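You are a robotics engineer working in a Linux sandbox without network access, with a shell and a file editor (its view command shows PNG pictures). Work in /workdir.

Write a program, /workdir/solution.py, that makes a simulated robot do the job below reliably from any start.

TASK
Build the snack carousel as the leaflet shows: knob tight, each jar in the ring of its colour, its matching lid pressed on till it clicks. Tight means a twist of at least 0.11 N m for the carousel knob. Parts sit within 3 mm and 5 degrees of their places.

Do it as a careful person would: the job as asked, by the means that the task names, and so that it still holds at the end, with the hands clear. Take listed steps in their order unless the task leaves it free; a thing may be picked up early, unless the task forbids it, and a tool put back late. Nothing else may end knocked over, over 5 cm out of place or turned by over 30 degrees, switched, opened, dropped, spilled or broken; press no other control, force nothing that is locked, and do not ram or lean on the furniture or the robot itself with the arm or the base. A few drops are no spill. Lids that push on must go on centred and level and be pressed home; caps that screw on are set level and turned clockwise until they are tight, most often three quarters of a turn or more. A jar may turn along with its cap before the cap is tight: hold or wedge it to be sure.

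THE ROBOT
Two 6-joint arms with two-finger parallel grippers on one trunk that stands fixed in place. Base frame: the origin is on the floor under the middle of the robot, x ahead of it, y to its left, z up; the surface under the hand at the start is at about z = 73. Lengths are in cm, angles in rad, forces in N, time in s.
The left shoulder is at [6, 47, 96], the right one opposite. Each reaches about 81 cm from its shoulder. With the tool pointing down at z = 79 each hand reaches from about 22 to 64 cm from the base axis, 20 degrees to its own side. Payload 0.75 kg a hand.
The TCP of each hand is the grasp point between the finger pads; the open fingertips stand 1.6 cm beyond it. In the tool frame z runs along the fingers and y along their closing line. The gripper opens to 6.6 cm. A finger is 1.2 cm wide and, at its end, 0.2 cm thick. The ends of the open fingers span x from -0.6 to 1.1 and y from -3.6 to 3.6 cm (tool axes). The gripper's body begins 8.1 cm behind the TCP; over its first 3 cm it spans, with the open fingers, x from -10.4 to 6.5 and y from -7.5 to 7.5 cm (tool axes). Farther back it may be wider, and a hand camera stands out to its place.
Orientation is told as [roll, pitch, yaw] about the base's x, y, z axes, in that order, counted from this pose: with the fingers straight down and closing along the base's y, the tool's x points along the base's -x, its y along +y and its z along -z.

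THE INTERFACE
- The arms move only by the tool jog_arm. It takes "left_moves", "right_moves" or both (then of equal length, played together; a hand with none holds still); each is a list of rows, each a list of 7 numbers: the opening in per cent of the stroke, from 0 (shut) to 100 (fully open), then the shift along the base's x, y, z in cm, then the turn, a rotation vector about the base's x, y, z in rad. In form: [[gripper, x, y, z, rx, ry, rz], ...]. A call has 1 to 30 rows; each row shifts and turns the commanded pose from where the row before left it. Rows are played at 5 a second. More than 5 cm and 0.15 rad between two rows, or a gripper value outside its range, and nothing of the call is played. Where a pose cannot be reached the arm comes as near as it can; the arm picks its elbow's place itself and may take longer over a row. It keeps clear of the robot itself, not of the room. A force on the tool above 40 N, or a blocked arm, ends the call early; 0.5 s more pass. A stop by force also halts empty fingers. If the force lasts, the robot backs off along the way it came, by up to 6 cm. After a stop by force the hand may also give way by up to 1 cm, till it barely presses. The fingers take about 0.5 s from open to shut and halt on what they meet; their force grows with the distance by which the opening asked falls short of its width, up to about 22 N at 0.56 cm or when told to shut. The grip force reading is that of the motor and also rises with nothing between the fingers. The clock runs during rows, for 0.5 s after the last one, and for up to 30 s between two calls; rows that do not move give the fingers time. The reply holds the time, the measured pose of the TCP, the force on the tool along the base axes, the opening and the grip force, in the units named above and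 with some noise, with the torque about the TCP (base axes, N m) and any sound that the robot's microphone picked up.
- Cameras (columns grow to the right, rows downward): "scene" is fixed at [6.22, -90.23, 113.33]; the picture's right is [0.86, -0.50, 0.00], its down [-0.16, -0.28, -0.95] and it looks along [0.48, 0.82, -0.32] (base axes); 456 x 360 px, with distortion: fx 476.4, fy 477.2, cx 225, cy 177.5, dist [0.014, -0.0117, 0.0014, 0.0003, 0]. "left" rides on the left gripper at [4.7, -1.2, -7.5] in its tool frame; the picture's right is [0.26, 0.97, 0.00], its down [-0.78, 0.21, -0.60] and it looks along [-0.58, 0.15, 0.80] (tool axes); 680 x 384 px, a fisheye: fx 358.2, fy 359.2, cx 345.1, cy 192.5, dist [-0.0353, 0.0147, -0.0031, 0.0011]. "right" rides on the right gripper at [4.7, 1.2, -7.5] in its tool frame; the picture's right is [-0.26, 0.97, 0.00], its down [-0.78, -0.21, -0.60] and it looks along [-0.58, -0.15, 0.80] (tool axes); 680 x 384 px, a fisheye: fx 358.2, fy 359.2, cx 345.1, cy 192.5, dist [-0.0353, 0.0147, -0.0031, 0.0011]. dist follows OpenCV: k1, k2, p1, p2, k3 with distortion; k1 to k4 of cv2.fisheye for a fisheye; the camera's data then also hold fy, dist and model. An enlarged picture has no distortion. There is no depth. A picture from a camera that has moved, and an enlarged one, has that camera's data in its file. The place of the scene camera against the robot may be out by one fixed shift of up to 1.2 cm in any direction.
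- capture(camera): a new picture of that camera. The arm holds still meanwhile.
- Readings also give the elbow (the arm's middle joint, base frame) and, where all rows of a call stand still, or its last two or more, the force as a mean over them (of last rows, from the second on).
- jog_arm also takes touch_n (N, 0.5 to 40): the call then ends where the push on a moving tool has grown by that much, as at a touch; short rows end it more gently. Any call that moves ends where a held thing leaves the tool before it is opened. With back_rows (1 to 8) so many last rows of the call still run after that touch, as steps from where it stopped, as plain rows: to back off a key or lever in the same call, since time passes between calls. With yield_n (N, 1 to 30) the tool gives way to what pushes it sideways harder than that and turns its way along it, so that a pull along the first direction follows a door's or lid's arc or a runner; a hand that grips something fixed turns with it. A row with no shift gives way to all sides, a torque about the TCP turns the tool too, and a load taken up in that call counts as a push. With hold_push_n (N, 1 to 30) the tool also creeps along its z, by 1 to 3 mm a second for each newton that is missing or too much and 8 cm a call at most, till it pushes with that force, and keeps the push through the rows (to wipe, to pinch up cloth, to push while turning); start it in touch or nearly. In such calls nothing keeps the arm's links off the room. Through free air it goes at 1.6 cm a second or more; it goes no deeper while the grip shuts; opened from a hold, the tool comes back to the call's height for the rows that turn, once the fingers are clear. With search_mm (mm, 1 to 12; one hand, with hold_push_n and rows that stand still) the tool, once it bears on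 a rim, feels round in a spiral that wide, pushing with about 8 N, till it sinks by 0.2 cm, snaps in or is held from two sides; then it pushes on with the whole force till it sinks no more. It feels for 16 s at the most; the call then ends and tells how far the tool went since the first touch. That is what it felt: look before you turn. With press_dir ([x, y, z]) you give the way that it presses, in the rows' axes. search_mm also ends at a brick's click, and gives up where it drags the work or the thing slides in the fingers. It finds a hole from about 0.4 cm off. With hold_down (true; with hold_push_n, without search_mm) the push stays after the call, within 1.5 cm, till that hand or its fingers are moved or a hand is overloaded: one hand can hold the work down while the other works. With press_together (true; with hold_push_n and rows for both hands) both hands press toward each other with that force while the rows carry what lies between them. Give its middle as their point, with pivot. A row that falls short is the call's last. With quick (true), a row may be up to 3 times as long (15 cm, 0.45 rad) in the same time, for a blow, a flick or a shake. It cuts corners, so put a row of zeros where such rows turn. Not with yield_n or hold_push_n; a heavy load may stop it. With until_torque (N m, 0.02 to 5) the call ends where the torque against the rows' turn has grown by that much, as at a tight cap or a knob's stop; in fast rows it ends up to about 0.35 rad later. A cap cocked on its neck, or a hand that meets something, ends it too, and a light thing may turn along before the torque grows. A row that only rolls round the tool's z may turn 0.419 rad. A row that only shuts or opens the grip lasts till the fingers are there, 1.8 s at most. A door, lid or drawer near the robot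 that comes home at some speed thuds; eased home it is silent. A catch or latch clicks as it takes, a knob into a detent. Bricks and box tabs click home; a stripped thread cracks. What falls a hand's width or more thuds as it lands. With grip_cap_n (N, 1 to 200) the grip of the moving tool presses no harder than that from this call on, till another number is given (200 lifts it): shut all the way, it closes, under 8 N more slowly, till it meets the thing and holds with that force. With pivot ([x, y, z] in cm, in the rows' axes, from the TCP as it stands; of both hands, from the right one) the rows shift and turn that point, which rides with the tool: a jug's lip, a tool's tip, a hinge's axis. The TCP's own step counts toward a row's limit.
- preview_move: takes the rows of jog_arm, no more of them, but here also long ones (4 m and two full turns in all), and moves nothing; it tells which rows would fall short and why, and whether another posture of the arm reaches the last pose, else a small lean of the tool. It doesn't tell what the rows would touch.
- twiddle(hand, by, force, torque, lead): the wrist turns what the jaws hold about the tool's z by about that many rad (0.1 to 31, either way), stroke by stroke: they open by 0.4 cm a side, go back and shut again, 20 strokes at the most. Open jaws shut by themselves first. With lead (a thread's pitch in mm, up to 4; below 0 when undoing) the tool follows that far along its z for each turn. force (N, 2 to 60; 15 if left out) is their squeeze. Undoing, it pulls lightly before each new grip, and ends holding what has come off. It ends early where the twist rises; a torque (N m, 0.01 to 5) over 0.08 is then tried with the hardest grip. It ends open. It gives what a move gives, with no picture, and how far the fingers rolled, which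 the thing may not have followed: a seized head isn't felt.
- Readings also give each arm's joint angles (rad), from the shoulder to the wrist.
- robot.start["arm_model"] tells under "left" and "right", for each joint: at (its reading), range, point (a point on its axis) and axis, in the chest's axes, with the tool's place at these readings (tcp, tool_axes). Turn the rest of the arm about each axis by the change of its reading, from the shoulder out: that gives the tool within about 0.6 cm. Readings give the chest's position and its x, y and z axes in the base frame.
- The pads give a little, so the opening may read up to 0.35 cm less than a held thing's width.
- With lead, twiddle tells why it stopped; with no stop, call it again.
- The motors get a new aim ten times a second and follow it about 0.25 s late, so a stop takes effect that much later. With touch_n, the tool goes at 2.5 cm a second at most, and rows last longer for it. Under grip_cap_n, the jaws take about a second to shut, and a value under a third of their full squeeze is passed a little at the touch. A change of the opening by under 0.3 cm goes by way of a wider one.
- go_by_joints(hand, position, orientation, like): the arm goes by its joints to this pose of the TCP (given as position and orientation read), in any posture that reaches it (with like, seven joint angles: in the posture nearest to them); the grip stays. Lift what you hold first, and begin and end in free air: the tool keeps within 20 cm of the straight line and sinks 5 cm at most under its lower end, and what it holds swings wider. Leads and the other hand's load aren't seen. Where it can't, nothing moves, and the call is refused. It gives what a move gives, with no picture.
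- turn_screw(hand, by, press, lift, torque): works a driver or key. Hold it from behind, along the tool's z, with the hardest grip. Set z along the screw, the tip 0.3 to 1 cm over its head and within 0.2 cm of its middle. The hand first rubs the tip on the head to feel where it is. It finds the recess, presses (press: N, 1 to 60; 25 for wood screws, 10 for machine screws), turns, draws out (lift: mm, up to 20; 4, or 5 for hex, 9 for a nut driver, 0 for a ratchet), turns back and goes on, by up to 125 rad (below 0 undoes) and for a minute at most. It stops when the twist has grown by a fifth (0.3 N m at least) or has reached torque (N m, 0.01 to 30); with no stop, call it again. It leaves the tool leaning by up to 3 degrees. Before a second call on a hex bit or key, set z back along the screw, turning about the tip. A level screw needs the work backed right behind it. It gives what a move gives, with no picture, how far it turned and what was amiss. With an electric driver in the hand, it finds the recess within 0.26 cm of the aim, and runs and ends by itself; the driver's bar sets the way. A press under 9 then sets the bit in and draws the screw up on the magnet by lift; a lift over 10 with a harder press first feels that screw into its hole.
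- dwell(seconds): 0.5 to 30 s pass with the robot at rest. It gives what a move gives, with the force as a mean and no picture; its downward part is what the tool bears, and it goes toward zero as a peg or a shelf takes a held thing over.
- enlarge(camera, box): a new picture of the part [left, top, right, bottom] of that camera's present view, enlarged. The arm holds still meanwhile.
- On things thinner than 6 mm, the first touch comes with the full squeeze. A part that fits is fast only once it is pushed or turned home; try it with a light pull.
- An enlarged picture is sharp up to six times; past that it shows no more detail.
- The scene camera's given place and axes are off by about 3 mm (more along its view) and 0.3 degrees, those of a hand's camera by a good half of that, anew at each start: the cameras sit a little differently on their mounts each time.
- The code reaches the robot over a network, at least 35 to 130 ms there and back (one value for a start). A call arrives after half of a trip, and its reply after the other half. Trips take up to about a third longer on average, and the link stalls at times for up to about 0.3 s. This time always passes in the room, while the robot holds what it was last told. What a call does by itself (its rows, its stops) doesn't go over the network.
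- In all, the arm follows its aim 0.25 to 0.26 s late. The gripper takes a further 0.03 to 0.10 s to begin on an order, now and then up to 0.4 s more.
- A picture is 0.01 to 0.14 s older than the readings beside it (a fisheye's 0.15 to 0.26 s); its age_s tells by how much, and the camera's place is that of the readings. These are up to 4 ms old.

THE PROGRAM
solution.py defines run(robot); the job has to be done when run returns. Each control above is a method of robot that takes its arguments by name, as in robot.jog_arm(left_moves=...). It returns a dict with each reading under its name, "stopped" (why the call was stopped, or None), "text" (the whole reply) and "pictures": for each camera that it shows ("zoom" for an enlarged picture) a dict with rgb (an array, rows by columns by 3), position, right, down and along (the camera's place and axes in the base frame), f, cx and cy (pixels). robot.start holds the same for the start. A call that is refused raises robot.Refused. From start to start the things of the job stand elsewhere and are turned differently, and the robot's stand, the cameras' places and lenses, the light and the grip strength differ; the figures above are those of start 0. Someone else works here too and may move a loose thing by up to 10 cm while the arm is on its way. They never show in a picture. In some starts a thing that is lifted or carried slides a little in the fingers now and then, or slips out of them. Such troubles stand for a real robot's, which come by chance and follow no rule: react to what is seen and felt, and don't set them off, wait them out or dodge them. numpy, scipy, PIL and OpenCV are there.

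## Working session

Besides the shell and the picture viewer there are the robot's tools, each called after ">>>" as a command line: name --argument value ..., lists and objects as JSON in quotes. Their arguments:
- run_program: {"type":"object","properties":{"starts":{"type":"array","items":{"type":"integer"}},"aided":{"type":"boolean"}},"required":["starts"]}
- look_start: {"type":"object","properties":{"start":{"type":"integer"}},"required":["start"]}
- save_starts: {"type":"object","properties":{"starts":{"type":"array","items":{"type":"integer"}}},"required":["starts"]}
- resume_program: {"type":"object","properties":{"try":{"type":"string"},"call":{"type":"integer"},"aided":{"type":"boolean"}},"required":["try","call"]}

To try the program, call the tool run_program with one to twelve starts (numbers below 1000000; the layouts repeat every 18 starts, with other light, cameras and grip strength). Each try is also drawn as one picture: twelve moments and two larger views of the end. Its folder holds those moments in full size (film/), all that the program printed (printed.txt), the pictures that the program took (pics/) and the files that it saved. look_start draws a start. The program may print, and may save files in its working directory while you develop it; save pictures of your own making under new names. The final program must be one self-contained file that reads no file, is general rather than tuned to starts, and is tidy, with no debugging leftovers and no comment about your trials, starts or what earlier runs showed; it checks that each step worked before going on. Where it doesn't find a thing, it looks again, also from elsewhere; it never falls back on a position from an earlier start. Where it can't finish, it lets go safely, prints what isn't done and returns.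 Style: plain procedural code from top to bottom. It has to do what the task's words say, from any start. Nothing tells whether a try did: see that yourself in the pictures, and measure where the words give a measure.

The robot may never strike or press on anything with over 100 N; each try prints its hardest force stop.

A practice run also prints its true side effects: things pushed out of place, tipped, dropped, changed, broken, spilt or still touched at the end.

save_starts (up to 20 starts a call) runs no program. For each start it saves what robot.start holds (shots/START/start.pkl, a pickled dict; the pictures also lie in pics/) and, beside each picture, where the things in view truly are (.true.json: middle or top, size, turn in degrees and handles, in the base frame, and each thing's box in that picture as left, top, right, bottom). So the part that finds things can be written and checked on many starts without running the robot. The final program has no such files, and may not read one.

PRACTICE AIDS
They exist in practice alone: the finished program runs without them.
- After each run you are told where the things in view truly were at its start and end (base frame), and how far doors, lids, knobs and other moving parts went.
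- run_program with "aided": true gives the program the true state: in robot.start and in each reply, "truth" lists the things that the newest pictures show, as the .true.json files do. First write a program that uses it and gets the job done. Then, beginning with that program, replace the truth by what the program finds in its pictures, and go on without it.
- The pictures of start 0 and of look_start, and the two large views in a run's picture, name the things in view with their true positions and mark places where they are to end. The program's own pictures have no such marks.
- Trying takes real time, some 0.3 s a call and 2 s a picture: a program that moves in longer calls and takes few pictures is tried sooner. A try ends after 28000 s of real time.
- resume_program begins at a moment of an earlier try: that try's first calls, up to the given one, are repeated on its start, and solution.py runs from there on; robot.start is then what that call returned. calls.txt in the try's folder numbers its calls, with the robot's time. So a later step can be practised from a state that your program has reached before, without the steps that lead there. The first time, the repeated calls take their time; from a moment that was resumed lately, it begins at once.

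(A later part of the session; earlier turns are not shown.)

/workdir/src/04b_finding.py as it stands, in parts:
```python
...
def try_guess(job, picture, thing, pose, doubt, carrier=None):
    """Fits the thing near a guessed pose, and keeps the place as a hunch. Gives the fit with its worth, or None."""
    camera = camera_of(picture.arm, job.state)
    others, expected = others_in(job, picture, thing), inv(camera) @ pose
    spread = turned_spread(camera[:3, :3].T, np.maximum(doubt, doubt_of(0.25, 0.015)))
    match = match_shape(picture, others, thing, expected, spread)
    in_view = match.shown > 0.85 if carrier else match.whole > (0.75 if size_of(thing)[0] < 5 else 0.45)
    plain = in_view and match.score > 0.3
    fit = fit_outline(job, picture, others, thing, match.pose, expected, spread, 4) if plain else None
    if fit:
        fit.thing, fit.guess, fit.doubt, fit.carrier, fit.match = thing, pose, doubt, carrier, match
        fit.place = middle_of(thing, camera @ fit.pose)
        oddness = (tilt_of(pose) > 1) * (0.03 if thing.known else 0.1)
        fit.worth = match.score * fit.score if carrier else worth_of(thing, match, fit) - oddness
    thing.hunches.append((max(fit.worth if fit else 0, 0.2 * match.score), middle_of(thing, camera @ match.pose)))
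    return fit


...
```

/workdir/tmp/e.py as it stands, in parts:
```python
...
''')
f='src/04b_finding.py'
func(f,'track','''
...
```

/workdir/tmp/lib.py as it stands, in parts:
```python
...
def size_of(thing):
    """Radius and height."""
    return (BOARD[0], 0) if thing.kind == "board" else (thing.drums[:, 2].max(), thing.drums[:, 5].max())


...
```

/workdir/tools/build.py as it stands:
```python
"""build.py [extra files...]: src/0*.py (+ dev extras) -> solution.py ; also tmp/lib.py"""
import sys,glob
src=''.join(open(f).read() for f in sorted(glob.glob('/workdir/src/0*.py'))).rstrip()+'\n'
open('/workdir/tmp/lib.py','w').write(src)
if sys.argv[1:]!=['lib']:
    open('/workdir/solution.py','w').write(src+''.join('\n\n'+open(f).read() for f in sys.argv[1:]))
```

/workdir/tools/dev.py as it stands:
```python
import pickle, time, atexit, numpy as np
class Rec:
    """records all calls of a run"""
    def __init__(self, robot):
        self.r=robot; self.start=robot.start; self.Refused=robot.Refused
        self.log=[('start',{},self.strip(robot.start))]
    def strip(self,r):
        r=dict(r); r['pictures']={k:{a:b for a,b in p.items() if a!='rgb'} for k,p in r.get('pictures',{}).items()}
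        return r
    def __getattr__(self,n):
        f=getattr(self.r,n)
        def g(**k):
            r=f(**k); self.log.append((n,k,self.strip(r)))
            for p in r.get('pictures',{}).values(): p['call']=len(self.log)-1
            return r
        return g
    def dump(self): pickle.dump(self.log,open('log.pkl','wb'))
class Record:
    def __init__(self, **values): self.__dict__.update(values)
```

```bash
cd /workdir && sed -n 100,277p src/04_vision.py; cat dev/inject2.py dev/opt.py dev/opt2.py
```

```text
def behind(others, points, grow=0.1):
    covered = np.zeros(len(points), bool)
    for other, pose in others:
        covered |= cast(other, pose, unit(points), grow).min(0) < norm(points, axis=1)
    return covered


def size_of(thing):
    """Radius and height."""
    return (BOARD[0], 0) if thing.kind == "board" else (thing.drums[:, 2].max(), thing.drums[:, 5].max())


def marks_of(thing, pose):
    """Points on and round the thing, and a paint for each: it has it (1), lacks it (-1) or is a snack (0)."""
    numbers = list(PAINTS)
    if thing.kind == "board":
        points = grid(np.arange(-21, 22, 2.8), np.arange(-42, 43, 2.8), [0])
        roles = np.where((np.abs(points) < BOARD).all(1), 1, -1)
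        return carry(pose, points), np.full(len(points), numbers.index("wood")), roles
    radius, height = size_of(thing)
    height = 2 if thing.kind == "base" else height
    middle = pose[:3, 3] + pose[:3, 2] * height / 2
    count = 56 if thing.kind == "turntable" else 24
    angles = np.linspace(-1.25, 1.25, count) * np.arcsin(min(np.hypot(radius, height / 2) / norm(middle), 0.85))
    across = unit(np.cross(middle, [0.1, 1, 0]))
    rays = turn(grid(angles, angles) @ [across, np.cross(unit(middle), across)]) @ unit(middle)
    depths = cast(thing, pose, rays)
    hit = np.isfinite(depths.min(0))
    paint = np.array([numbers.index(name) + 1 if name else 0 for name in thing.paints])[depths.argmin(0)] * hit
    nearby = cv2.dilate(paint.reshape(count, count).astype(np.uint8), np.ones((5, 5))).ravel()
    roles = np.where(paint > 0, 1, np.where((nearby > 0) & (hit == (thing.kind == "turntable")), -1, 0))
    keep = (roles != 0) | (hit & (thing.kind == "jar"))
    points = rays * np.where(hit, depths.min(0), norm(middle))[:, None]
    return points[keep], np.where(paint > 0, paint, nearby)[keep] - 1, roles[keep]


def match_shape(picture, others, thing, pose, spread, rounds=6, paint_weight=1.0):
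    """Tries poses round this one. Gives the best, how well its paints agree and how much of it shows."""
    points, paint, roles = marks_of(thing, pose)
    rim, along = outline(picture, thing, pose)
    if not (roles > 0).any() or not len(rim):
        return Record(pose=pose, score=0, cover=0, shown=0, whole=0)
    unhidden = ~behind(others, points * np.where(roles < 0, 1.3, 1)[:, None], 0)
    rim_unhidden = ~behind(others, carry(pose, rim), 0)
    runs = heading(project(picture, carry(pose, rim + 0.01 * along)) - project(picture, carry(pose, rim)))
    ways = np.round(runs * 8 / np.pi).astype(int) % 8
    firmness = inv(spread + 1e-9 * np.eye(6))
    draw = np.random.default_rng(0)
    best = np.zeros((1, 6))
    for _ in range(rounds):
        count = int(np.clip(35 * np.trace(spread[:3, :3]), 160, 2000))
        scatter = draw.multivariate_normal(np.zeros(6), spread, count, check_valid="ignore")
        steps = np.vstack([np.zeros(6), best, np.resize(best, scatter.shape) + scatter])
        poses = nudge(pose, steps)
        rows, columns = cells_of(picture, carry(poses, rim))
        blur = max(1.5, 0.35 * np.hypot(rows.std(0), columns.std(0)).mean())
        on = picture.open[rows, columns] & rim_unhidden
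        nearness = (on / (1 + (picture.edge_gaps[ways, rows, columns] / blur) ** 2)).sum(1) / (on.sum(1) + 8)
        rows, columns = cells_of(picture, carry(poses @ inv(pose), points))
        shown, painted = picture.open[rows, columns] & unhidden, picture.paints[paint, rows, columns]
        on, off = shown & (roles > 0), shown & (roles < 0)
        covers = (painted * on).sum(1) / (on.sum(1) + 0.05 * (roles > 0).sum() + 1)
        scores = covers - (painted * off).sum(1) / (off.sum(1) + 1)
        order = np.argsort(0.004 * (steps @ firmness * steps).sum(1) - paint_weight * scores - nearness)
        best, spread = steps[order[:4]], 0.45 * np.cov(steps[order[:16]].T) + 0.08 * spread
    top = order[0]
    shades = picture.value[rows[top], columns[top]][shown[top] & (roles == (thing.kind != "jar"))]
    dim, bright = np.percentile(np.r_[shades, 1], [30, 85])
    return Record(pose=poses[top], score=scores[top], cover=covers[top], evenness=dim / bright,
                  shown=on[[0, top]].sum(1).min() / (roles > 0).sum(), whole=shown[top].mean())


def segments(ends, gap):
    """Points and directions along straight edges."""
    points = [np.linspace(a, b, int(norm(b - a) / gap) + 3)[1:-1] for a, b in ends]
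    directions = [np.tile(unit(b - a), (len(run), 1)) for run, (a, b) in zip(points, ends)]
    return np.vstack(points), np.vstack(directions)


def outline(picture, thing, pose):
    """Points and directions along the edges of the thing that face the camera, in its own frame."""
    eye = inv(pose)[:3, 3]
    if thing.kind == "board":
        corners = np.array([[1, 1, 0], [-1, 1, 0], [-1, -1, 0], [1, -1, 0], [1, 1, 0]]) * BOARD
        return segments([(a, b) for a, b in zip(corners, corners[1:]) if (a + b) @ (eye - a) < 0], 0.8)
    if thing.kind == "arm":
        corners = np.array([[-2.05, .55, -3.6], [-.133, .01, 1.6], [.8, .58, 1.4], [1.79, 2.32, -3.2]])
        corners = (corners + thing.opening / 2 * LEFT) * [[[1, 1, 1]], [[1, -1, 1]]]
        return segments(corners.reshape(4, 2, 3), 0.2)
    points, directions = [np.zeros((0, 3))], [np.zeros((0, 3))]
    for (x, y, outer, inner, low, high), edges in zip(thing.drums, thing.edges):
        near = heading(eye - [x, y, 0])
        half = np.arccos(min(1, outer / np.hypot(eye[0] - x, eye[1] - y)))
        gap = max(4 * norm(eye - [x, y, high]) / picture.focal[0], outer / 14)
        for key, radius, height, first, last in (
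                ("t", outer, high, -np.pi, np.pi), ("b", outer, low, -half, half if eye[2] > low else 2 * np.pi - half),
                ("h", inner, high, -1.2, 1.2 if "f" in edges else 5), ("f", inner, low, 2, 2 * np.pi - 2)):
            if key in edges:
                a = near + np.arange(first + gap / radius / 2, last, gap / radius)
                points.append(np.c_[x + radius * np.cos(a), y + radius * np.sin(a), height + 0 * a])
                directions.append(np.c_[-np.sin(a), np.cos(a), 0 * a])
        for a in (near - half, near + half) if "s" in edges and half > 0 else ():
            heights = np.arange(low + gap / 2, high, 1.4 * gap)
            points.append(grid([x + outer * np.cos(a)], [y + outer * np.sin(a)], heights))
            directions.append(np.tile(UP, (len(heights), 1)))
    points, directions = np.vstack(points), np.vstack(directions)
    shown = ~behind([(thing, pose)], carry(pose, points), -0.02)
    return points[shown], directions[shown]


def find_edges(picture, points, directions, reach):
    """Looks across the outline at each point: the edge's offset in pixels, its strength, pixels per cm."""
    pixels = project(picture, points)
    along = unit(project(picture, points + 0.01 * directions) - pixels)
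    across = along[:, ::-1] * [-1, 1]
    steps = np.arange(-np.ceil(reach) - 1.5, np.ceil(reach) + 1.6, 0.5)
    profile = 0
    for shift in (-1.3, 0, 1.3):
        spots = np.float32((pixels + shift * along)[:, None] + steps[:, None] * across[:, None])
        profile += cv2.remap(picture.smooth, spots, None, cv2.INTER_LINEAR, borderMode=cv2.BORDER_REPLICATE) / 3
    slope = norm(profile[:, 2:] - profile[:, :-2], axis=2)
    trio = np.array([slope[:, :-2], slope[:, 1:-1], slope[:, 2:]])
    peaks = trio[1] * ((trio[1] >= trio[0]) & (trio[1] > trio[2]))
    best = np.argmax(np.sqrt(peaks) * np.exp(-1.2 * (steps[2:-2] / reach) ** 2), 1)
    before, peak, after = trio[:, np.arange(len(best)), best]
    offsets = steps[2:-2][best] + np.clip((before - after) / np.minimum(before - 2 * peak + after, -1e-9), -1, 1) / 4
    rates = np.transpose([((project(picture, points + 0.01 * axis) - pixels) * across).sum(1) for axis in np.eye(3)])
    return offsets, np.clip((peaks[np.arange(len(best)), best] - 0.012) / 0.035, 0, 1), 100 * rates


def fit_outline(job, picture, others, thing, pose, expected, spread, reach):
    """Draws the thing's outline from this pose onto the picture's edges, held by what is expected."""
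    firmness = inv(spread + 1e-9 * np.eye(6))
    blur = np.hypot(0.6, 0.03 * picture.focal[0] / max(norm(pose[:3, 3]), 8))
    for width in np.r_[np.geomspace(max(reach, 3 * blur), 3 * blur, 4), 3 * blur]:
        points, directions = outline(picture, thing, pose)
        points, directions = carry(pose, points), directions @ pose[:3, :3].T
        pixels = project(picture, points)
        shown = ((pixels > 4) & (pixels < picture.size - 5)).all(1)
        if thing.kind != "arm":
            shown &= ~behind(others, points) & ~behind_fingers(job, picture.arm, points)
        if shown.sum() < 14:
            return None
        offsets, strength, rates = find_edges(picture, points[shown], directions[shown], width)
        slope = np.c_[rates, np.cross(points[shown] - pose[:3, 3], rates)]
        step = np.zeros(6)
        for _ in range(5):
            agreement = strength / (1 + ((offsets - slope @ step) / (0.45 * width)) ** 2) ** 2
            weighted = slope.T * agreement * min(1, 25 / shown.sum()) / blur ** 2
            step = np.linalg.solve(weighted @ slope + firmness,
                                   weighted @ offsets + firmness @ step_between(pose, expected))
        pose = nudge(pose, step)
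    values, vectors = np.linalg.eigh(weighted @ slope + 1e-6 * np.eye(6))
    scale = (vectors * np.sqrt(values)).T
    rest = vectors.T @ weighted @ (offsets - slope @ step) / np.sqrt(values)
    off = scale @ step_between(pose, expected) - rest
    return Record(pose=pose, scale=scale, rest=rest, score=agreement.mean(), shown=shown.mean(),
                  surprise=off @ inv(scale @ spread @ scale.T + np.eye(6)) @ off)


def expect(job, picture, thing, doubt=0.0):
    """Where the camera should see the thing, and the covariance of that, with this doubt added."""
    pose = seen_pose(picture, thing, job.state)
    slope = linearise(lambda state: step_between(pose, seen_pose(picture, thing, state)), job.state)[1]
    added = slope[:, loose_slot(thing)] * doubt
    return pose, slope @ job.spread @ slope.T + added @ added.T


def take_in(job, picture, thing, fit):
    believe(job, lambda state: step_between(fit.pose, seen_pose(picture, thing, state)) @ fit.scale.T - fit.rest, 1)


def turned_spread(axes, doubt):
    both = np.kron(np.eye(2), axes)
    return both * np.square(doubt) @ both.T


import glob,re
DROPS={'bearing':1,'turntable':0,'column':1,'knob':1,'jar':2,'lid':1};DROPPED={}
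RNG=np.random.default_rng(SEED)
_play=play
def play(job,arm,aims):
    t=arm.held
    if t and len(aims)>11 and DROPPED.get(t.name,0)<DROPS[t.kind] and job.__dict__.get('carrying'):
        DROPPED[t.name]=DROPPED.get(t.name,0)+1;rows=[];n=min(int(RNG.uniform(*SPAN)*len(aims)),28);t.setbacks=0;t.sides_tried=[]
        for k,aim in enumerate(aims[:n+2]):
            arm.sense=np.clip(arm.sense+(aim-arm.aim)/0.0006,-1,1);command=command_for(arm,aim);step=step_between(arm.command,command)
            rows.append([0.0 if k<n else float(min(100,100*(t.width+.5)/STROKE))]+step.round(7).tolist());arm.aim,arm.command=aim,command
        job.robot.jog_arm(**{arm.name+'_moves':rows})
        r=job.robot.jog_arm(**{arm.name+'_moves':[[0.0]*7]*4});take_readings(job,r)
        print('!! dropped',t.name,f'row {n}/{len(aims)} from',where(job,t)[:3,3],'call',ncall(job))
        return _play(job,arm,[arm.aim])
    return _play(job,arm,aims)
_bo=bring_over
def bring_over(job,arm,az):
    job.carrying=True
    try: return _bo(job,arm,az)
    finally: job.carrying=False
def true_now(job,thing):
    tr=[t for n,k,r in job.robot.log for t in r.get('truth',[]) if short(t['name'])==thing.name];return (tr[-1]['centre'],tr[-1]['tilt']) if tr else None
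_fit_all=fit_all
def fit_all(job,names):
    names=[n for n in names if not n.endswith('lid') or job.things[n.replace('lid','jar')].done]
    while names:
        try: return _fit_all(job,names)
        except Setback as s:
            print('!! GAVE UP',s,true_now(job,job.at_work));withdraw(job)
            if not job.at_work.colour: raise
            names=[n for n in names if job.things[n].setbacks<TRIES]
_take=take
def take(job,arm,thing,way):
    if thing.name in DROPPED: print('!!  believed',dev_middle(job,thing),'tilt %.0f'%(tilt_of(where(job,thing))/DEGREE),'true',true_now(job,thing))
    return _take(job,arm,thing,way)
_find=find
def find(job,thing):
    _find(job,thing)
    if is_lost(thing): thing.setbacks+=TRIES;raise Setback('not found')
TRIES=6
LEAF={12:(22.2,10.5,-5),2:(20.7,7.5,2),3:(23.7,.5,6),7:(23.7,-3,7),1:(19.5,5,0),6:(21,.5,2),14:(22.2,-5,0),17:(23.1,-2,5),4:(22.2,6,-3),8:(21.3,2.5,-2),0:(22.5,5.5,6),10:(19.8,8.5,0),15:(23.7,7,-5),13:(22.8,-8,7),5:(23.4,3,2)}
_dj=dev_job
def dev_job(robot,resume=None):
    job=_dj(robot,resume)
    if resume and 'leaflet' not in job.__dict__:
        d=f'/workdir/runs/{resume[0]}/jobs';job.leaflet_votes=0;job.leaflet=None
        for n in sorted(int(re.findall(r'shot(\d+)',f)[0]) for f in glob.glob(d+'/shot*.pkl'))[:10]:
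            j=pickle.load(open(f'{d}/at{n}.pkl','rb'));name,shot,*_=pickle.load(open(f'{d}/shot{n}.pkl','rb'));j.leaflet_votes,j.leaflet=job.leaflet_votes,job.leaflet
            note_leaflet(j,new_picture(j,j.arms[name],shot));job.leaflet_votes,job.leaflet=j.leaflet_votes,j.leaflet
    return job
SEED=None;SPAN=(.2,.7)
STEPS=STEPS[:3];DROPS.update(bearing=0,turntable=2,column=0)
```

```bash
cd /workdir && python3 - <<'E'
import re
p='src/04b_finding.py';s=open(p).read()
s=s.replace("""    in_view = match.shown > 0.85 if carrier else match.whole > (0.75 if size_of(thing)[0] < 5 else 0.45)
""","""    in_view = match.whole > 0.45 if size_of(thing)[0] > 5 else match.shown > 0.85 if carrier else match.whole > 0.75
""")
open(p,'w').write(s)
E
python3 tools/build.py lib; ls runs/038_start10/jobs | grep shot | tr '\n' ' '; cd tools; export OMP_NUM_THREADS=1; python3 perch_test.py 038_start10 $(ls ../runs/038_start10/jobs | grep shot | sed 's/shot//;s/.pkl//' | sort -n | awk '$1>=63' | head -6)
```

```text
shot100.pkl shot103.pkl shot106.pkl shot108.pkl shot11.pkl shot110.pkl shot112.pkl shot114.pkl shot116.pkl shot119.pkl shot121.pkl shot126.pkl shot128.pkl shot13.pkl shot138.pkl shot144.pkl shot147.pkl shot149.pkl shot15.pkl shot151.pkl shot153.pkl shot155.pkl shot157.pkl shot162.pkl shot164.pkl shot17.pkl shot175.pkl shot181.pkl shot184.pkl shot186.pkl shot188.pkl shot19.pkl shot190.pkl shot192.pkl shot194.pkl shot199.pkl shot201.pkl shot21.pkl shot212.pkl shot218.pkl shot221.pkl shot223.pkl shot225.pkl shot227.pkl shot229.pkl shot23.pkl shot232.pkl shot234.pkl shot236.pkl shot238.pkl shot243.pkl shot245.pkl shot25.pkl shot254.pkl shot260.pkl shot263.pkl shot265.pkl shot267.pkl shot269.pkl shot271.pkl shot273.pkl shot278.pkl shot280.pkl shot289.pkl shot295.pkl shot298.pkl shot3.pkl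 shot300.pkl shot31.pkl shot33.pkl shot43.pkl shot5.pkl shot51.pkl shot53.pkl shot55.pkl shot65.pkl shot67.pkl shot69.pkl shot7.pkl shot71.pkl shot73.pkl shot75.pkl shot77.pkl shot80.pkl shot83.pkl shot85.pkl shot87.pkl shot89.pkl shot9.pkl shot91.pkl shot93.pkl shot96.pkl shot98.pkl 65 turntable -- best [] | true [50.8, 11.1, 77.2] 8 1s
67 turntable FOUND [50.69 11.48 77.19] t7 w0.50 on base | true [50.8, 11.1, 77.2] 8 2s
69 turntable FOUND [50.68 11.44 77.18] t8 w0.49 on base | true [50.8, 11.1, 77.2] 8 2s
71 turntable -- best [] | true [50.8, 11.1, 77.2] 8 2s
73 turntable -- best [] | true [50.8, 11.1, 77.2] 8 1s
75 turntable -- best [(0.35, [50.9, 11.3, 77.0])] | true [50.8, 11.1, 77.2] 8 2s
```

```bash
cd /workdir; cat dev/harness.py; python3 tools/build.py dev/harness.py dev/opt.py dev/inject2.py dev/opt2.py
```

```text
import sys,os,pickle,traceback,time; sys.path.insert(0,'/workdir/tools')
from dev import Rec,Record
np.set_printoptions(precision=2,suppress=True,linewidth=200)
def short(n): return n.replace('carousel ','').replace(' snack','').replace('jar lid','lid').replace(' ring','')
def dev_middle(job,t):
    T=where(job,t);h={'knob':3.3,'lid':2.7,'base':14.2,'board':-.9,'bearing':.9,'turntable':3.9}.get(t.kind) or size_of(t)[1];return T[:3,3]+T[:3,2]*h/2
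def ncall(job): return job.robot.first+len(job.robot.log)-1
def save_job(job,name):
    r=job.robot;job.robot=None;pickle.dump(job,open(name,'wb'));job.robot=r
def mark(job,name=''):
    save_job(job,f'jobs/at{ncall(job)}.pkl');print(f'## {name} call {ncall(job)}')
def dev_overlay(job,arm,shot,seen=(),sc=1.5):
    pic=new_picture(job,arm,shot);im=cv2.resize(shot['rgb'][:,:,::-1],None,fx=sc,fy=sc,interpolation=cv2.INTER_CUBIC)
    for t in job.things.values():
        if not t.known: continue
        T=seen_pose(pic,t,job.state);X=carry(T,outline(pic,t,T)[0]);X=X[X[:,2]>0]
        if len(X): X=X[~behind(others_in(job,pic,t),X,0)&~behind_fingers(job,arm,X,0)]
        for u in project(pic,X): cv2.circle(im,tuple(np.clip(np.round((u+.5)*sc-.5),-9,9999).astype(int)),1,(255,0,255) if t.name in seen else (0,0,255) if t.misses else (255,255,0),-1)
    return im
def look(job,arm,wanted=None,doubts=(0.0,)):
    r=job.robot.capture(camera=arm.name);shot=r['pictures'][arm.name];n=ncall(job)
    job.doubts=doubts;save_job(job,f'jobs/pre{n}.pkl');pickle.dump((arm.name,shot,[wanted.name] if wanted else [],r.get('truth')),open(f'jobs/shot{n}.pkl','wb'))
    seen=job.seen=study(job,arm,shot,wanted,doubts);save_job(job,f'jobs/at{n}.pkl')
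    print(f'  look {n}',arm.name[0],' '.join(''.join(w[:2] for w in s.split()) for s in seen),'| miss',[t.name for t in job.things.values() if t.misses])
    return seen
def dev_job(robot,resume=None):
    os.makedirs('jobs',exist_ok=True);robot=Rec(robot);robot.first=0
    if resume is None: return new_job(robot)
    job=pickle.load(open(f'/workdir/runs/{resume[0]}/jobs/go{resume[1]}.pkl','rb'));job.robot=robot;robot.first=resume[1]
    for t in job.things.values(): t.__dict__.setdefault('hunches',[]);t.__dict__.setdefault('sides_tried',[]);t.__dict__.setdefault('lifted',bool(t.sides_tried))
    return job
def last(job): return job.robot.log[-1][2]
def tell(job,arm,what=''):
    r=[r for n,k,r in job.robot.log if 'left_position' in r][-1];known=('left','right','chest','time_s','text','pictures','truth')
    print(f'  {ncall(job)} {what} t={r["time_s"]} lag',step_between(aimed_pose(job,arm),where(job,arm))*[1,1,1,57,57,57],'F',arm.load,'open',arm.opening,r[arm.name+'_gripper_force'],{k:v for k,v in r.items() if not k.startswith(known) and v is not None})
def run(robot):
    job=dev_job(robot,RESUME)
    try: main(job)
    except Exception: traceback.print_exc(file=sys.stdout)
    finally: job.robot.dump()
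RESUME=None
def tru(job,*names):
    tr={short(t['name']):t for t in last(job).get('truth',[])};print('    truth',*[f"{n} {tr[n]['centre']} y{tr[n]['yaw']:.0f} t{tr[n]['tilt']}" for n in names if n in tr])

def traced(name,things=()):
    f=globals()[name]
    def g(job,*a,**k):
        arm=next((x for x in a if getattr(x,'kind','')=='arm'),None)
        if name not in('ease_down','slide_down','press_on','check_seated'): print(f'> {name} @{ncall(job)}',*[x.name if hasattr(x,'name') else np.round(np.array(x)/DEGREE) if isinstance(x,(tuple,float)) else '' for x in a])
        if name=='advance': save_job(job,f'jobs/go{ncall(job)}.pkl')
        r=f(job,*a,**k)
        if name in('bring_over','ease_down','check_seated','slide_down','press_on'):
            t=job.at_work;c=seat_of(job,t)[0];tr={short(x['name']):x for x in last(job).get('truth',[])}
            print(f'< {name} misfit',np.array(misfit(job,t))*[1,1,57.3],'lag %.2f'%held_back(job,arm),job.heard,*(['err',dev_middle(job,t)-dev_middle(job,c)-tr[t.name]['centre']+tr[c.name]['centre'],'tilt',tr[t.name]['tilt']] if t.name in tr and c.name in tr else []))
        return r
    globals()[name]=g
for _n in 'advance recover take bring_over ease_down slide_down press_on tighten check_seated turn_turntable set_aside view_carousel'.split(): traced(_n)
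_follow=follow;MOVES=[]
def follow(job,arm,path,speed=1.0,free=True):
    a=links(arm,arm.joints)[2];_follow(job,arm,path,speed,free);b=links(arm,path[-1])[2]
    MOVES.append(np.r_[ncall(job),arm.sign,free,step_between(a,b),step_between(b,links(arm,arm.joints)[2]),b[:3,3]])
    if len(MOVES)%20==0: np.save('moves.npy',np.array(MOVES))
def main(job):
    if RESUME is not None: globals()['survey']=lambda job:None
    build(job)
import builtins
def print(*a,**k):
    with open('trace.txt','a') as f: builtins.print(*a,file=f)
    if str(a[0]).startswith(('Setback','Giving','Not done','The ','!!')): builtins.print(*a)
```

>>> run_program --starts '[3,6,7,10]' --aided true

```text
start 3: the program ran to its end; ended at 336 s after 163 calls; force stops 0; side effects: none; picture: runs/039_start3/film.png
truly, at the start (base frame, cm): carousel base middle [52.0, 0.0, 81.0], turned -90.0 degrees; bearing ring middle [32.6, 12.7, 74.3], turned 49.0 degrees; carousel turntable middle [53.8, 24.4, 75.8], turned 174.0 degrees; carousel column middle [29.0, 21.4, 76.0], turned 113.0 degrees; red snack jar middle [53.0, -32.1, 77.4], turned 156.0 degrees; yellow snack jar middle [76.2, -33.3, 76.5], turned 154.0 degrees; green snack jar middle [31.7, -11.7, 77.4], turned 141.0 degrees; blue snack jar middle [39.7, -44.3, 76.5], turned 167.0 degrees; purple snack jar middle [62.3, -43.0, 75.7], turned 177.0 degrees; carousel knob middle [34.9, 24.4, 75.5], turned -164.0 degrees; red jar lid middle [35.3, -2.4, 75.2], turned 23.0 degrees; yellow jar lid middle [41.8, -24.9, 75.2], turned -90.0 degrees; green jar lid middle [61.4, -28.6, 75.2], turned 78.0 degrees; blue jar lid middle [31.7, -26.7, 75.2], turned -51.0 degrees; purple jar lid middle [50.3, -21.6, 75.2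], turned 127.0 degrees; carousel board middle [48.5, 0.0, 73.4], turned -90.0 degrees
truly, at the end (base frame, cm): carousel base middle [52.0, 0.0, 81.0], turned -90.0 degrees; carousel turntable middle [52.0, 0.0, 78.7], turned 78.0 degrees; carousel column middle [52.0, 0.0, 83.6], turned 13.0 degrees; red snack jar middle [48.1, -33.6, 77.4], turned 159.0 degrees; yellow snack jar middle [76.2, -33.3, 76.5], turned 154.0 degrees; green snack jar middle [31.7, -11.7, 77.4], turned 141.0 degrees; blue snack jar middle [39.7, -44.3, 76.5], turned 167.0 degrees; purple snack jar middle [62.3, -43.0, 75.7], turned 177.0 degrees; carousel knob middle [34.9, 24.4, 75.5], turned -164.0 degrees; red jar lid middle [35.3, -2.4, 75.2], turned 23.0 degrees; yellow jar lid middle [41.8, -24.9, 75.2], turned -90.0 degrees; green jar lid middle [61.4, -28.6, 75.2], turned 78.0 degrees; blue jar lid middle [31.7, -26.7, 75.2], turned -51.0 degrees; purple jar lid middle [50.3, -21.6, 75.2], turned 127.0 degrees
!! dropped turntable row 15/24 from [53.83  0.13 96.38] call 72
Setback: the turntable slipped out of the fingers.
!!  believed [55.11  9.67 77.16] tilt 8 true ([54.2, 11.2, 77.2], 8)
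!! dropped turntable row 6/20 from [54.57  7.21 89.81] call 90
Setback: the turntable slipped out of the fingers.
!!  believed [54.94  9.87 77.15] tilt 8 true ([54.1, 11.4, 77.2], 8)
The carousel is built.

start 6: the program ran to its end; ended at 291 s after 150 calls; force stops 0; side effects: none; picture: runs/039_start6/film.png
truly, at the start (base frame, cm): carousel base middle [52.0, 5.0, 81.0], turned -90.0 degrees; bearing ring middle [57.4, 22.7, 74.3], turned -68.0 degrees; carousel turntable middle [50.6, 41.1, 75.8], turned -78.0 degrees; carousel column middle [36.3, 3.4, 76.9], turned -180.0 degrees; red snack jar middle [61.0, -20.2, 77.4], turned -120.0 degrees; yellow snack jar middle [52.3, -11.5, 77.4], turned -106.0 degrees; green snack jar middle [61.0, -11.5, 77.4], turned -92.0 degrees; blue snack jar middle [35.3, -15.5, 77.4], turned -92.0 degrees; purple snack jar middle [54.1, -35.0, 77.0], turned -167.0 degrees; carousel knob middle [29.5, 37.2, 74.6], turned 102.0 degrees; red jar lid middle [31.6, -4.2, 75.2], turned -66.0 degrees; yellow jar lid middle [46.9, -19.8, 75.2], turned -21.0 degrees; green jar lid middle [44.1, -34.0, 75.0], turned -12.0 degrees; blue jar lid middle [71.3, -27.7, 74.3], turned -134.0 degrees; purple jar lid middle [34.6, -25.6, 75.2], turned -39.0 degrees; carousel board middle [48.5, 5.0, 73.4], turned -90.0 degrees
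truly, at the end (base frame, cm): carousel base middle [52.0, 5.0, 81.0], turned -90.0 degrees; carousel turntable middle [52.0, 5.0, 78.7], turned -168.0 degrees; carousel column middle [52.0, 5.0, 83.6], turned 173.0 degrees; red snack jar middle [61.0, -20.2, 77.4], turned -120.0 degrees; yellow snack jar middle [52.3, -11.5, 77.4], turned -106.0 degrees; green snack jar middle [61.0, -11.5, 77.4], turned -92.0 degrees; blue snack jar middle [35.3, -15.5, 77.4], turned -92.0 degrees; purple snack jar middle [54.1, -35.1, 77.0], turned -167.0 degrees; carousel knob middle [29.5, 37.2, 74.6], turned 102.0 degrees; red jar lid middle [31.6, -4.2, 75.2], turned -66.0 degrees; yellow jar lid middle [46.9, -19.8, 75.2], turned -21.0 degrees; green jar lid middle [44.1, -34.0, 75.0], turned -12.0 degrees; blue jar lid middle [71.3, -27.7, 74.3], turned -134.0 degrees; purple jar lid middle [34.6, -25.6, 75.2], turned -39.0 degrees
!! dropped turntable row 17/26 from [53.73 10.98 92.  ] call 69
Setback: the turntable slipped out of the fingers.
!!  believed [54.74 16.68 77.14] tilt 8 true ([55.0, 16.5, 77.2], 8)
!! dropped turntable row 7/16 from [53.93 11.47 90.49] call 85
Setback: the turntable slipped out of the fingers.
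!!  believed [54.97 16.48 77.14] tilt 8 true ([55.3, 16.3, 77.2], 8)
The carousel is built.

start 7: the program ran to its end; ended at 339 s after 181 calls; force stops 0; side effects: none; picture: runs/039_start7/film.png
truly, at the start (base frame, cm): carousel base middle [47.0, 0.0, 81.0], turned -90.0 degrees; bearing ring middle [26.6, 16.8, 74.3], turned 15.0 degrees; carousel turntable middle [46.7, 34.5, 75.8], turned 97.0 degrees; carousel column middle [28.9, -4.1, 76.9], turned 136.0 degrees; red snack jar middle [61.7, -45.7, 76.5], turned 149.0 degrees; yellow snack jar middle [46.8, -40.8, 76.9], turned 174.0 degrees; green snack jar middle [56.0, -16.5, 77.4], turned -92.0 degrees; blue snack jar middle [68.7, -31.4, 76.5], turned 179.0 degrees; purple snack jar middle [56.0, -33.8, 77.4], turned -64.0 degrees; carousel knob middle [27.5, 37.3, 75.5], turned -93.0 degrees; red jar lid middle [44.8, -25.4, 75.2], turned 127.0 degrees; yellow jar lid middle [30.6, 3.0, 75.2], turned -96.0 degrees; green jar lid middle [30.2, -38.7, 75.1], turned 63.0 degrees; blue jar lid middle [28.5, -29.3, 75.2], turned -161.0 degrees; purple jar lid middle [26.1, -17.0, 75.2], turned -90.0 degrees; carousel board middle [43.5, 0.0, 73.4], turned -90.0 degrees
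truly, at the end (base frame, cm): carousel base middle [47.0, 0.0, 81.0], turned -90.0 degrees; carousel turntable middle [47.0, 0.0, 78.7], turned 80.0 degrees; carousel column middle [47.0, 0.0, 83.6], turned 166.0 degrees; red snack jar middle [61.7, -45.7, 76.5], turned 149.0 degrees; yellow snack jar middle [46.8, -40.8, 76.9], turned 174.0 degrees; green snack jar middle [56.0, -16.5, 77.4], turned -92.0 degrees; blue snack jar middle [68.7, -31.4, 76.5], turned 179.0 degrees; purple snack jar middle [56.0, -33.8, 77.4], turned -64.0 degrees; carousel knob middle [27.5, 37.3, 75.5], turned -93.0 degrees; red jar lid middle [44.8, -25.4, 75.2], turned 127.0 degrees; yellow jar lid middle [30.6, 3.0, 75.2], turned -96.0 degrees; green jar lid middle [30.2, -38.7, 75.1], turned 63.0 degrees; blue jar lid middle [28.5, -29.3, 75.2], turned -161.0 degrees; purple jar lid middle [26.1, -17.0, 75.2], turned -90.0 degrees
Setback: the bearing slipped out of the fingers.
!! dropped turntable row 6/26 from [49.07 27.27 86.06] call 95
Setback: the turntable slipped out of the fingers.
!!  believed [47.64 32.21 75.85] tilt 0 true ([47.9, 31.8, 75.8], 0)
!! dropped turntable row 9/26 from [50.94 18.12 88.75] call 111
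Setback: the turntable slipped out of the fingers.
!!  believed [50.46 22.72 75.84] tilt 0 true ([50.7, 22.3, 75.8], 0)
The carousel is built.

start 10: the program ran to its end; ended at 275 s after 141 calls; force stops 0; side effects: none; picture: runs/039_start10/film.png
truly, at the start (base frame, cm): carousel base middle [47.0, 0.0, 81.0], turned -90.0 degrees; bearing ring middle [28.1, 18.5, 74.3], turned -113.0 degrees; carousel turntable middle [49.5, 28.8, 75.8], turned 176.0 degrees; carousel column middle [33.1, 5.3, 76.9], turned 25.0 degrees; red snack jar middle [36.4, -36.6, 77.4], turned -94.0 degrees; yellow snack jar middle [27.9, -28.7, 77.4], turned -100.0 degrees; green snack jar middle [65.1, -25.9, 76.5], turned -92.0 degrees; blue snack jar middle [47.3, -25.2, 77.4], turned -78.0 degrees; purple snack jar middle [51.1, -33.8, 77.4], turned -31.0 degrees; carousel knob middle [28.8, 28.1, 75.5], turned -6.0 degrees; red jar lid middle [27.9, -5.9, 75.2], turned -113.0 degrees; yellow jar lid middle [36.0, -26.6, 75.2], turned 75.0 degrees; green jar lid middle [49.3, -45.2, 74.3], turned 132.0 degrees; blue jar lid middle [68.5, -40.9, 74.3], turned 7.0 degrees; purple jar lid middle [28.8, -17.8, 75.2], turned -110.0 degrees; carousel board middle [43.5, 0.0, 73.4], turned -90.0 degrees
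truly, at the end (base frame, cm): carousel base middle [47.0, -0.1, 81.0], turned -90.0 degrees; carousel turntable middle [47.1, -0.1, 78.7], turned 75.0 degrees; carousel column middle [47.1, -0.1, 83.6], turned -6.0 degrees; red snack jar middle [36.4, -36.7, 77.4], turned -94.0 degrees; yellow snack jar middle [27.9, -28.7, 77.4], turned -100.0 degrees; green snack jar middle [65.1, -25.9, 76.5], turned -92.0 degrees; blue snack jar middle [47.3, -25.3, 77.4], turned -78.0 degrees; purple snack jar middle [51.1, -33.9, 77.4], turned -31.0 degrees; carousel knob middle [28.8, 28.1, 75.5], turned -6.0 degrees; red jar lid middle [27.9, -5.9, 75.2], turned -113.0 degrees; yellow jar lid middle [36.0, -26.6, 75.2], turned 75.0 degrees; green jar lid middle [49.3, -45.2, 74.3], turned 132.0 degrees; blue jar lid middle [68.5, -40.9, 74.3], turned 7.0 degrees; purple jar lid middle [28.8, -17.8, 75.2], turned -110.0 degrees
!! dropped turntable row 6/23 from [51.05 21.63 86.94] call 58
Setback: the turntable slipped out of the fingers.
!!  believed [50.21 26.25 75.85] tilt 0 true ([50.3, 25.8, 75.8], 0)
Setback: the turntable is not where it should be.
!!  believed [43.27 28.72 75.85] tilt 0 true ([43.4, 28.3, 75.8], 0)
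!! dropped turntable row 16/26 from [48.    4.91 93.33] call 77
Setback: the turntable slipped out of the fingers.
!!  believed [49.31 11.19 77.23] tilt 8 true ([49.4, 10.8, 77.2], 8)
The carousel is built.
```

```bash
cd /workdir; echo "RESUME=('029_start115',307);SEED=11;SPAN=(.7,.95)" > dev/opt.py; echo "STEPS=STEPS[:5];DROPS.update(jar=1,lid=0)" > dev/opt2.py; python3 tools/build.py dev/harness.py dev/opt.py dev/inject2.py dev/opt2.py
```

```text
(no output)
```

>>> resume_program --try "029_start115" --call 307 --aided true

```text
start 115: the program ran to its end; ended at 1997 s after 479 calls; force stops 0; side effects: carousel blue jar on the floor; picture: runs/040_start115/film.png
truly, at the start (base frame, cm): carousel base middle [47.0, 0.0, 81.0], turned -90.0 degrees; bearing ring middle [26.6, 16.8, 74.3], turned 15.0 degrees; carousel turntable middle [46.7, 34.5, 75.8], turned 97.0 degrees; carousel column middle [28.9, -4.1, 76.9], turned 136.0 degrees; red snack jar middle [61.7, -45.7, 76.5], turned 149.0 degrees; yellow snack jar middle [46.8, -40.8, 76.9], turned 174.0 degrees; green snack jar middle [56.0, -16.5, 77.4], turned -92.0 degrees; blue snack jar middle [68.7, -31.4, 76.5], turned 179.0 degrees; purple snack jar middle [56.0, -33.8, 77.4], turned -64.0 degrees; carousel knob middle [27.5, 37.3, 75.5], turned -93.0 degrees; red jar lid middle [44.8, -25.4, 75.2], turned 127.0 degrees; yellow jar lid middle [30.6, 3.0, 75.2], turned -96.0 degrees; green jar lid middle [30.2, -38.7, 75.1], turned 63.0 degrees; blue jar lid middle [28.5, -29.3, 75.2], turned -161.0 degrees; purple jar lid middle [26.1, -17.0, 75.2], turned -90.0 degrees; carousel board middle [43.5, 0.0, 73.4], turned -90.0 degrees
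truly, at the end (base frame, cm): carousel base middle [47.3, -0.3, 81.0], turned -90.0 degrees; carousel turntable middle [47.3, -0.3, 78.6], turned -47.0 degrees; carousel column middle [47.2, -0.2, 83.6], turned 74.0 degrees; red snack jar middle [43.2, -5.2, 80.6], turned 108.0 degrees; yellow snack jar middle [50.3, -6.5, 80.9], turned 128.0 degrees; green snack jar middle [54.2, 0.7, 80.6], turned 101.0 degrees; purple snack jar middle [41.1, 3.2, 80.6], turned -56.0 degrees; carousel knob middle [47.3, -0.3, 88.4], turned 27.0 degrees; red jar lid middle [44.9, -25.5, 75.2], turned 127.0 degrees; yellow jar lid middle [30.7, 2.9, 75.2], turned -96.0 degrees; green jar lid middle [30.3, -38.9, 75.1], turned 63.0 degrees; blue jar lid middle [28.6, -29.4, 75.2], turned -161.0 degrees; purple jar lid middle [26.0, -17.1, 75.1], turned -91.0 degrees
!! dropped purple jar row 16/22 from [42.08 -4.41 83.96] call 320
Setback: the purple jar slipped out of the fingers.
!! dropped red jar row 21/26 from [48.94 -6.56 82.15] call 336
Setback: the red jar slipped out of the fingers.
Setback: not found.
!! GAVE UP the red jar could not be fitted ([49.1, -5.1, 81.6], 40)
!! dropped blue jar row 28/33 from [41.6   4.15 82.04] call 402
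Setback: the blue jar slipped out of the fingers.
!! dropped green jar row 16/24 from [39.64 -1.26 89.45] call 498
Setback: the green jar slipped out of the fingers.
!!  believed [40.05 -1.12 80.85] tilt 2 true ([40.3, -1.5, 80.7], 2)
!! dropped yellow jar row 19/26 from [42.1  -4.4  87.32] call 552
Setback: the yellow jar slipped out of the fingers.
!!  believed [46.37 -2.45 82.61] tilt 47 true ([36.4, 4.0, 3.0], 90)
Setback: the blue jar is not where it should be.
Setback: not found.
!! GAVE UP the blue jar could not be fitted ([36.4, 4.0, 3.0], 90)
!!  believed [ 40.02 -18.16  76.63] tilt 91 true ([40.1, -18.5, 76.6], 90)
Setback: the yellow jar caught on its way down.
!!  believed [ 55.58 -31.64  77.4 ] tilt 0 true ([55.6, -32.0, 77.4], 0)
!!  believed [ 49.45 -18.86  76.56] tilt 91 true ([49.5, -19.2, 76.6], 90)
Not done: red jar, blue jar.
```

View /workdir/runs/040_start115/film.png

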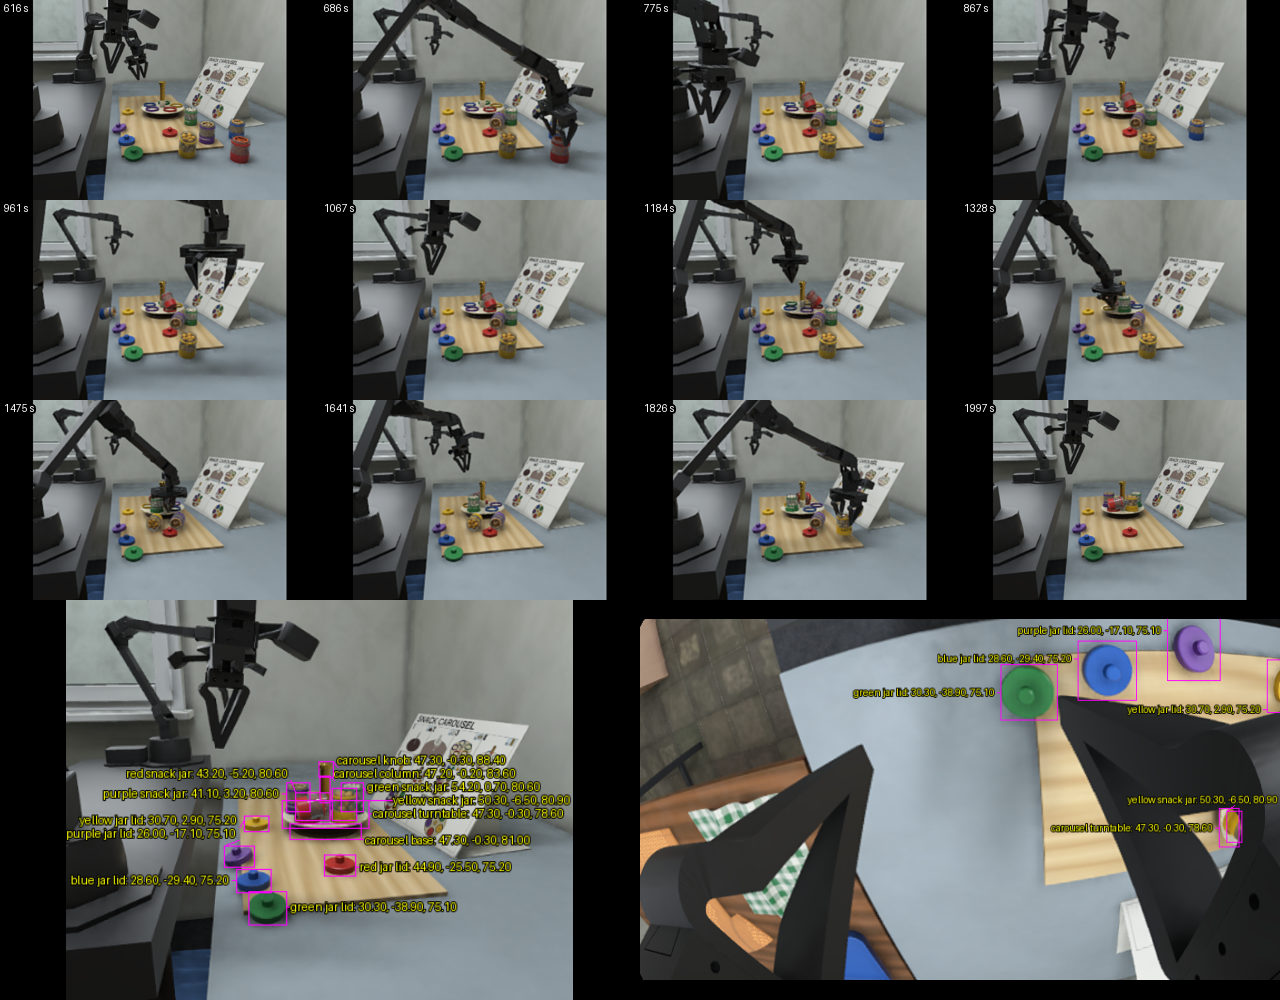

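```bash
cd /workdir; grep -v "^  look" runs/040_start115/trace.txt | cut -c1-170 | head -120
```

```text
> advance @307 
> take @310 right purple jar [20.  5.]
> advance @318 
> bring_over @318 right 50.0
!! dropped purple jar row 16/22 from [42.08 -4.41 83.96] call 320
Setback: the purple jar slipped out of the fingers.
> recover @321
> view_carousel @322 right
> advance @327 
> take @327 right red jar [ 0. 15.]
> advance @334 
> bring_over @334 right 60.0
!! dropped red jar row 21/26 from [48.94 -6.56 82.15] call 336
Setback: the red jar slipped out of the fingers.
> recover @337
> view_carousel @338 right
> advance @341 
Setback: not found.
!! GAVE UP the red jar could not be fitted ([49.1, -5.1, 81.6], 40)
> advance @393 
> take @393 right blue jar [20. 25.]
> advance @400 
> bring_over @400 right 20.0
!! dropped blue jar row 28/33 from [41.6   4.15 82.04] call 402
Setback: the blue jar slipped out of the fingers.
> recover @403
> view_carousel @404 right
> advance @407 
> turn_turntable @469 right 121.0
> view_carousel @475 right
> view_carousel @484 right
> take @487 right green jar [30. 10.]
> advance @496 
> bring_over @496 right 50.0
!! dropped green jar row 16/24 from [39.64 -1.26 89.45] call 498
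Setback: the green jar slipped out of the fingers.
> recover @499
> view_carousel @500 right
> advance @505 
!!  believed [40.05 -1.12 80.85] tilt 2 true ([40.3, -1.5, 80.7], 2)
> take @505 right green jar [50. 10.]
> advance @512 
> bring_over @512 right 50.0
< bring_over misfit [0.03 1.23 0.12] lag -0.00 thud, thud, thud err [-0.12 -0.11  0.19] tilt 1
< ease_down misfit [0.06 0.13 0.23] lag 0.15 thud, thud, thud err [-0.02 -0.08  0.1 ] tilt 2
< check_seated misfit [0.04 0.04 0.38] lag -0.01 thud, thud, thud err [-0.04 -0.04  0.02] tilt 2
> advance @525 
> turn_turntable @525 right 109.0
> view_carousel @531 right
> view_carousel @540 right
> take @543 right yellow jar [-10.   5.]
> advance @550 
> bring_over @550 right 50.0
!! dropped yellow jar row 19/26 from [42.1  -4.4  87.32] call 552
Setback: the yellow jar slipped out of the fingers.
> recover @553
> view_carousel @554 right
> advance @557 
> turn_turntable @576 right -71.0
> view_carousel @581 right
> view_carousel @589 right
!!  believed [46.37 -2.45 82.61] tilt 47 true ([36.4, 4.0, 3.0], 90)
> take @592 right blue jar [40. 40.]
Setback: the blue jar is not where it should be.
> recover @594
> view_carousel @594 right
> advance @598 
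Setback: not found.
!! GAVE UP the blue jar could not be fitted ([36.4, 4.0, 3.0], 90)
> advance @684 
!!  believed [ 40.02 -18.16  76.63] tilt 91 true ([40.1, -18.5, 76.6], 90)
> take @684 right yellow jar [-120.   40.]
> advance @694 
> bring_over @694 right 0.0
< bring_over misfit [0.12 1.29 0.31] lag -0.01 thud, thud, thud err [-0.66  0.07 -0.34] tilt 19
Setback: the yellow jar caught on its way down.
> recover @709
> set_aside @709 right
> view_carousel @717 right
> advance @722 
> turn_turntable @722 right 50.0
> view_carousel @727 right
!!  believed [ 55.58 -31.64  77.4 ] tilt 0 true ([55.6, -32.0, 77.4], 0)
> take @730 right yellow jar [20. 20.]
> advance @737 
> bring_over @737 right 30.0
< bring_over misfit [0.05 1.39 0.25] lag -0.00 thud, thud, thud err [ 0.03 -0.07  0.14] tilt 2
< ease_down misfit [0.02 0.16 0.22] lag 0.14 thud, thud, thud err [-0.01 -0.08  0.09] tilt 2
< check_seated misfit [0.02 0.06 0.17] lag -0.01 thud, thud, thud err [-0.01 -0.08  0.15] tilt 2
> advance @752 
> turn_turntable @752 right 111.0
> view_carousel @758 right
!!  believed [ 49.45 -18.86  76.56] tilt 91 true ([49.5, -19.2, 76.6], 90)
> take @761 right purple jar [-130.   40.]
> advance @771 
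> bring_over @771 right 30.0
< bring_over misfit [0.06 1.21 0.2 ] lag 0.01 thud, thud, thud err [0.   0.1  0.14] tilt 4
< ease_down misfit [0.18 0.18 0.42] lag 0.12 thud, thud, thud err [ 0.03 -0.04  0.14] tilt 3
< check_seated misfit [0.03 0.04 0.26] lag 0.03 thud, thud, thud err [ 0.08 -0.07  0.06] tilt 2
Not done: red jar, blue jar.
```

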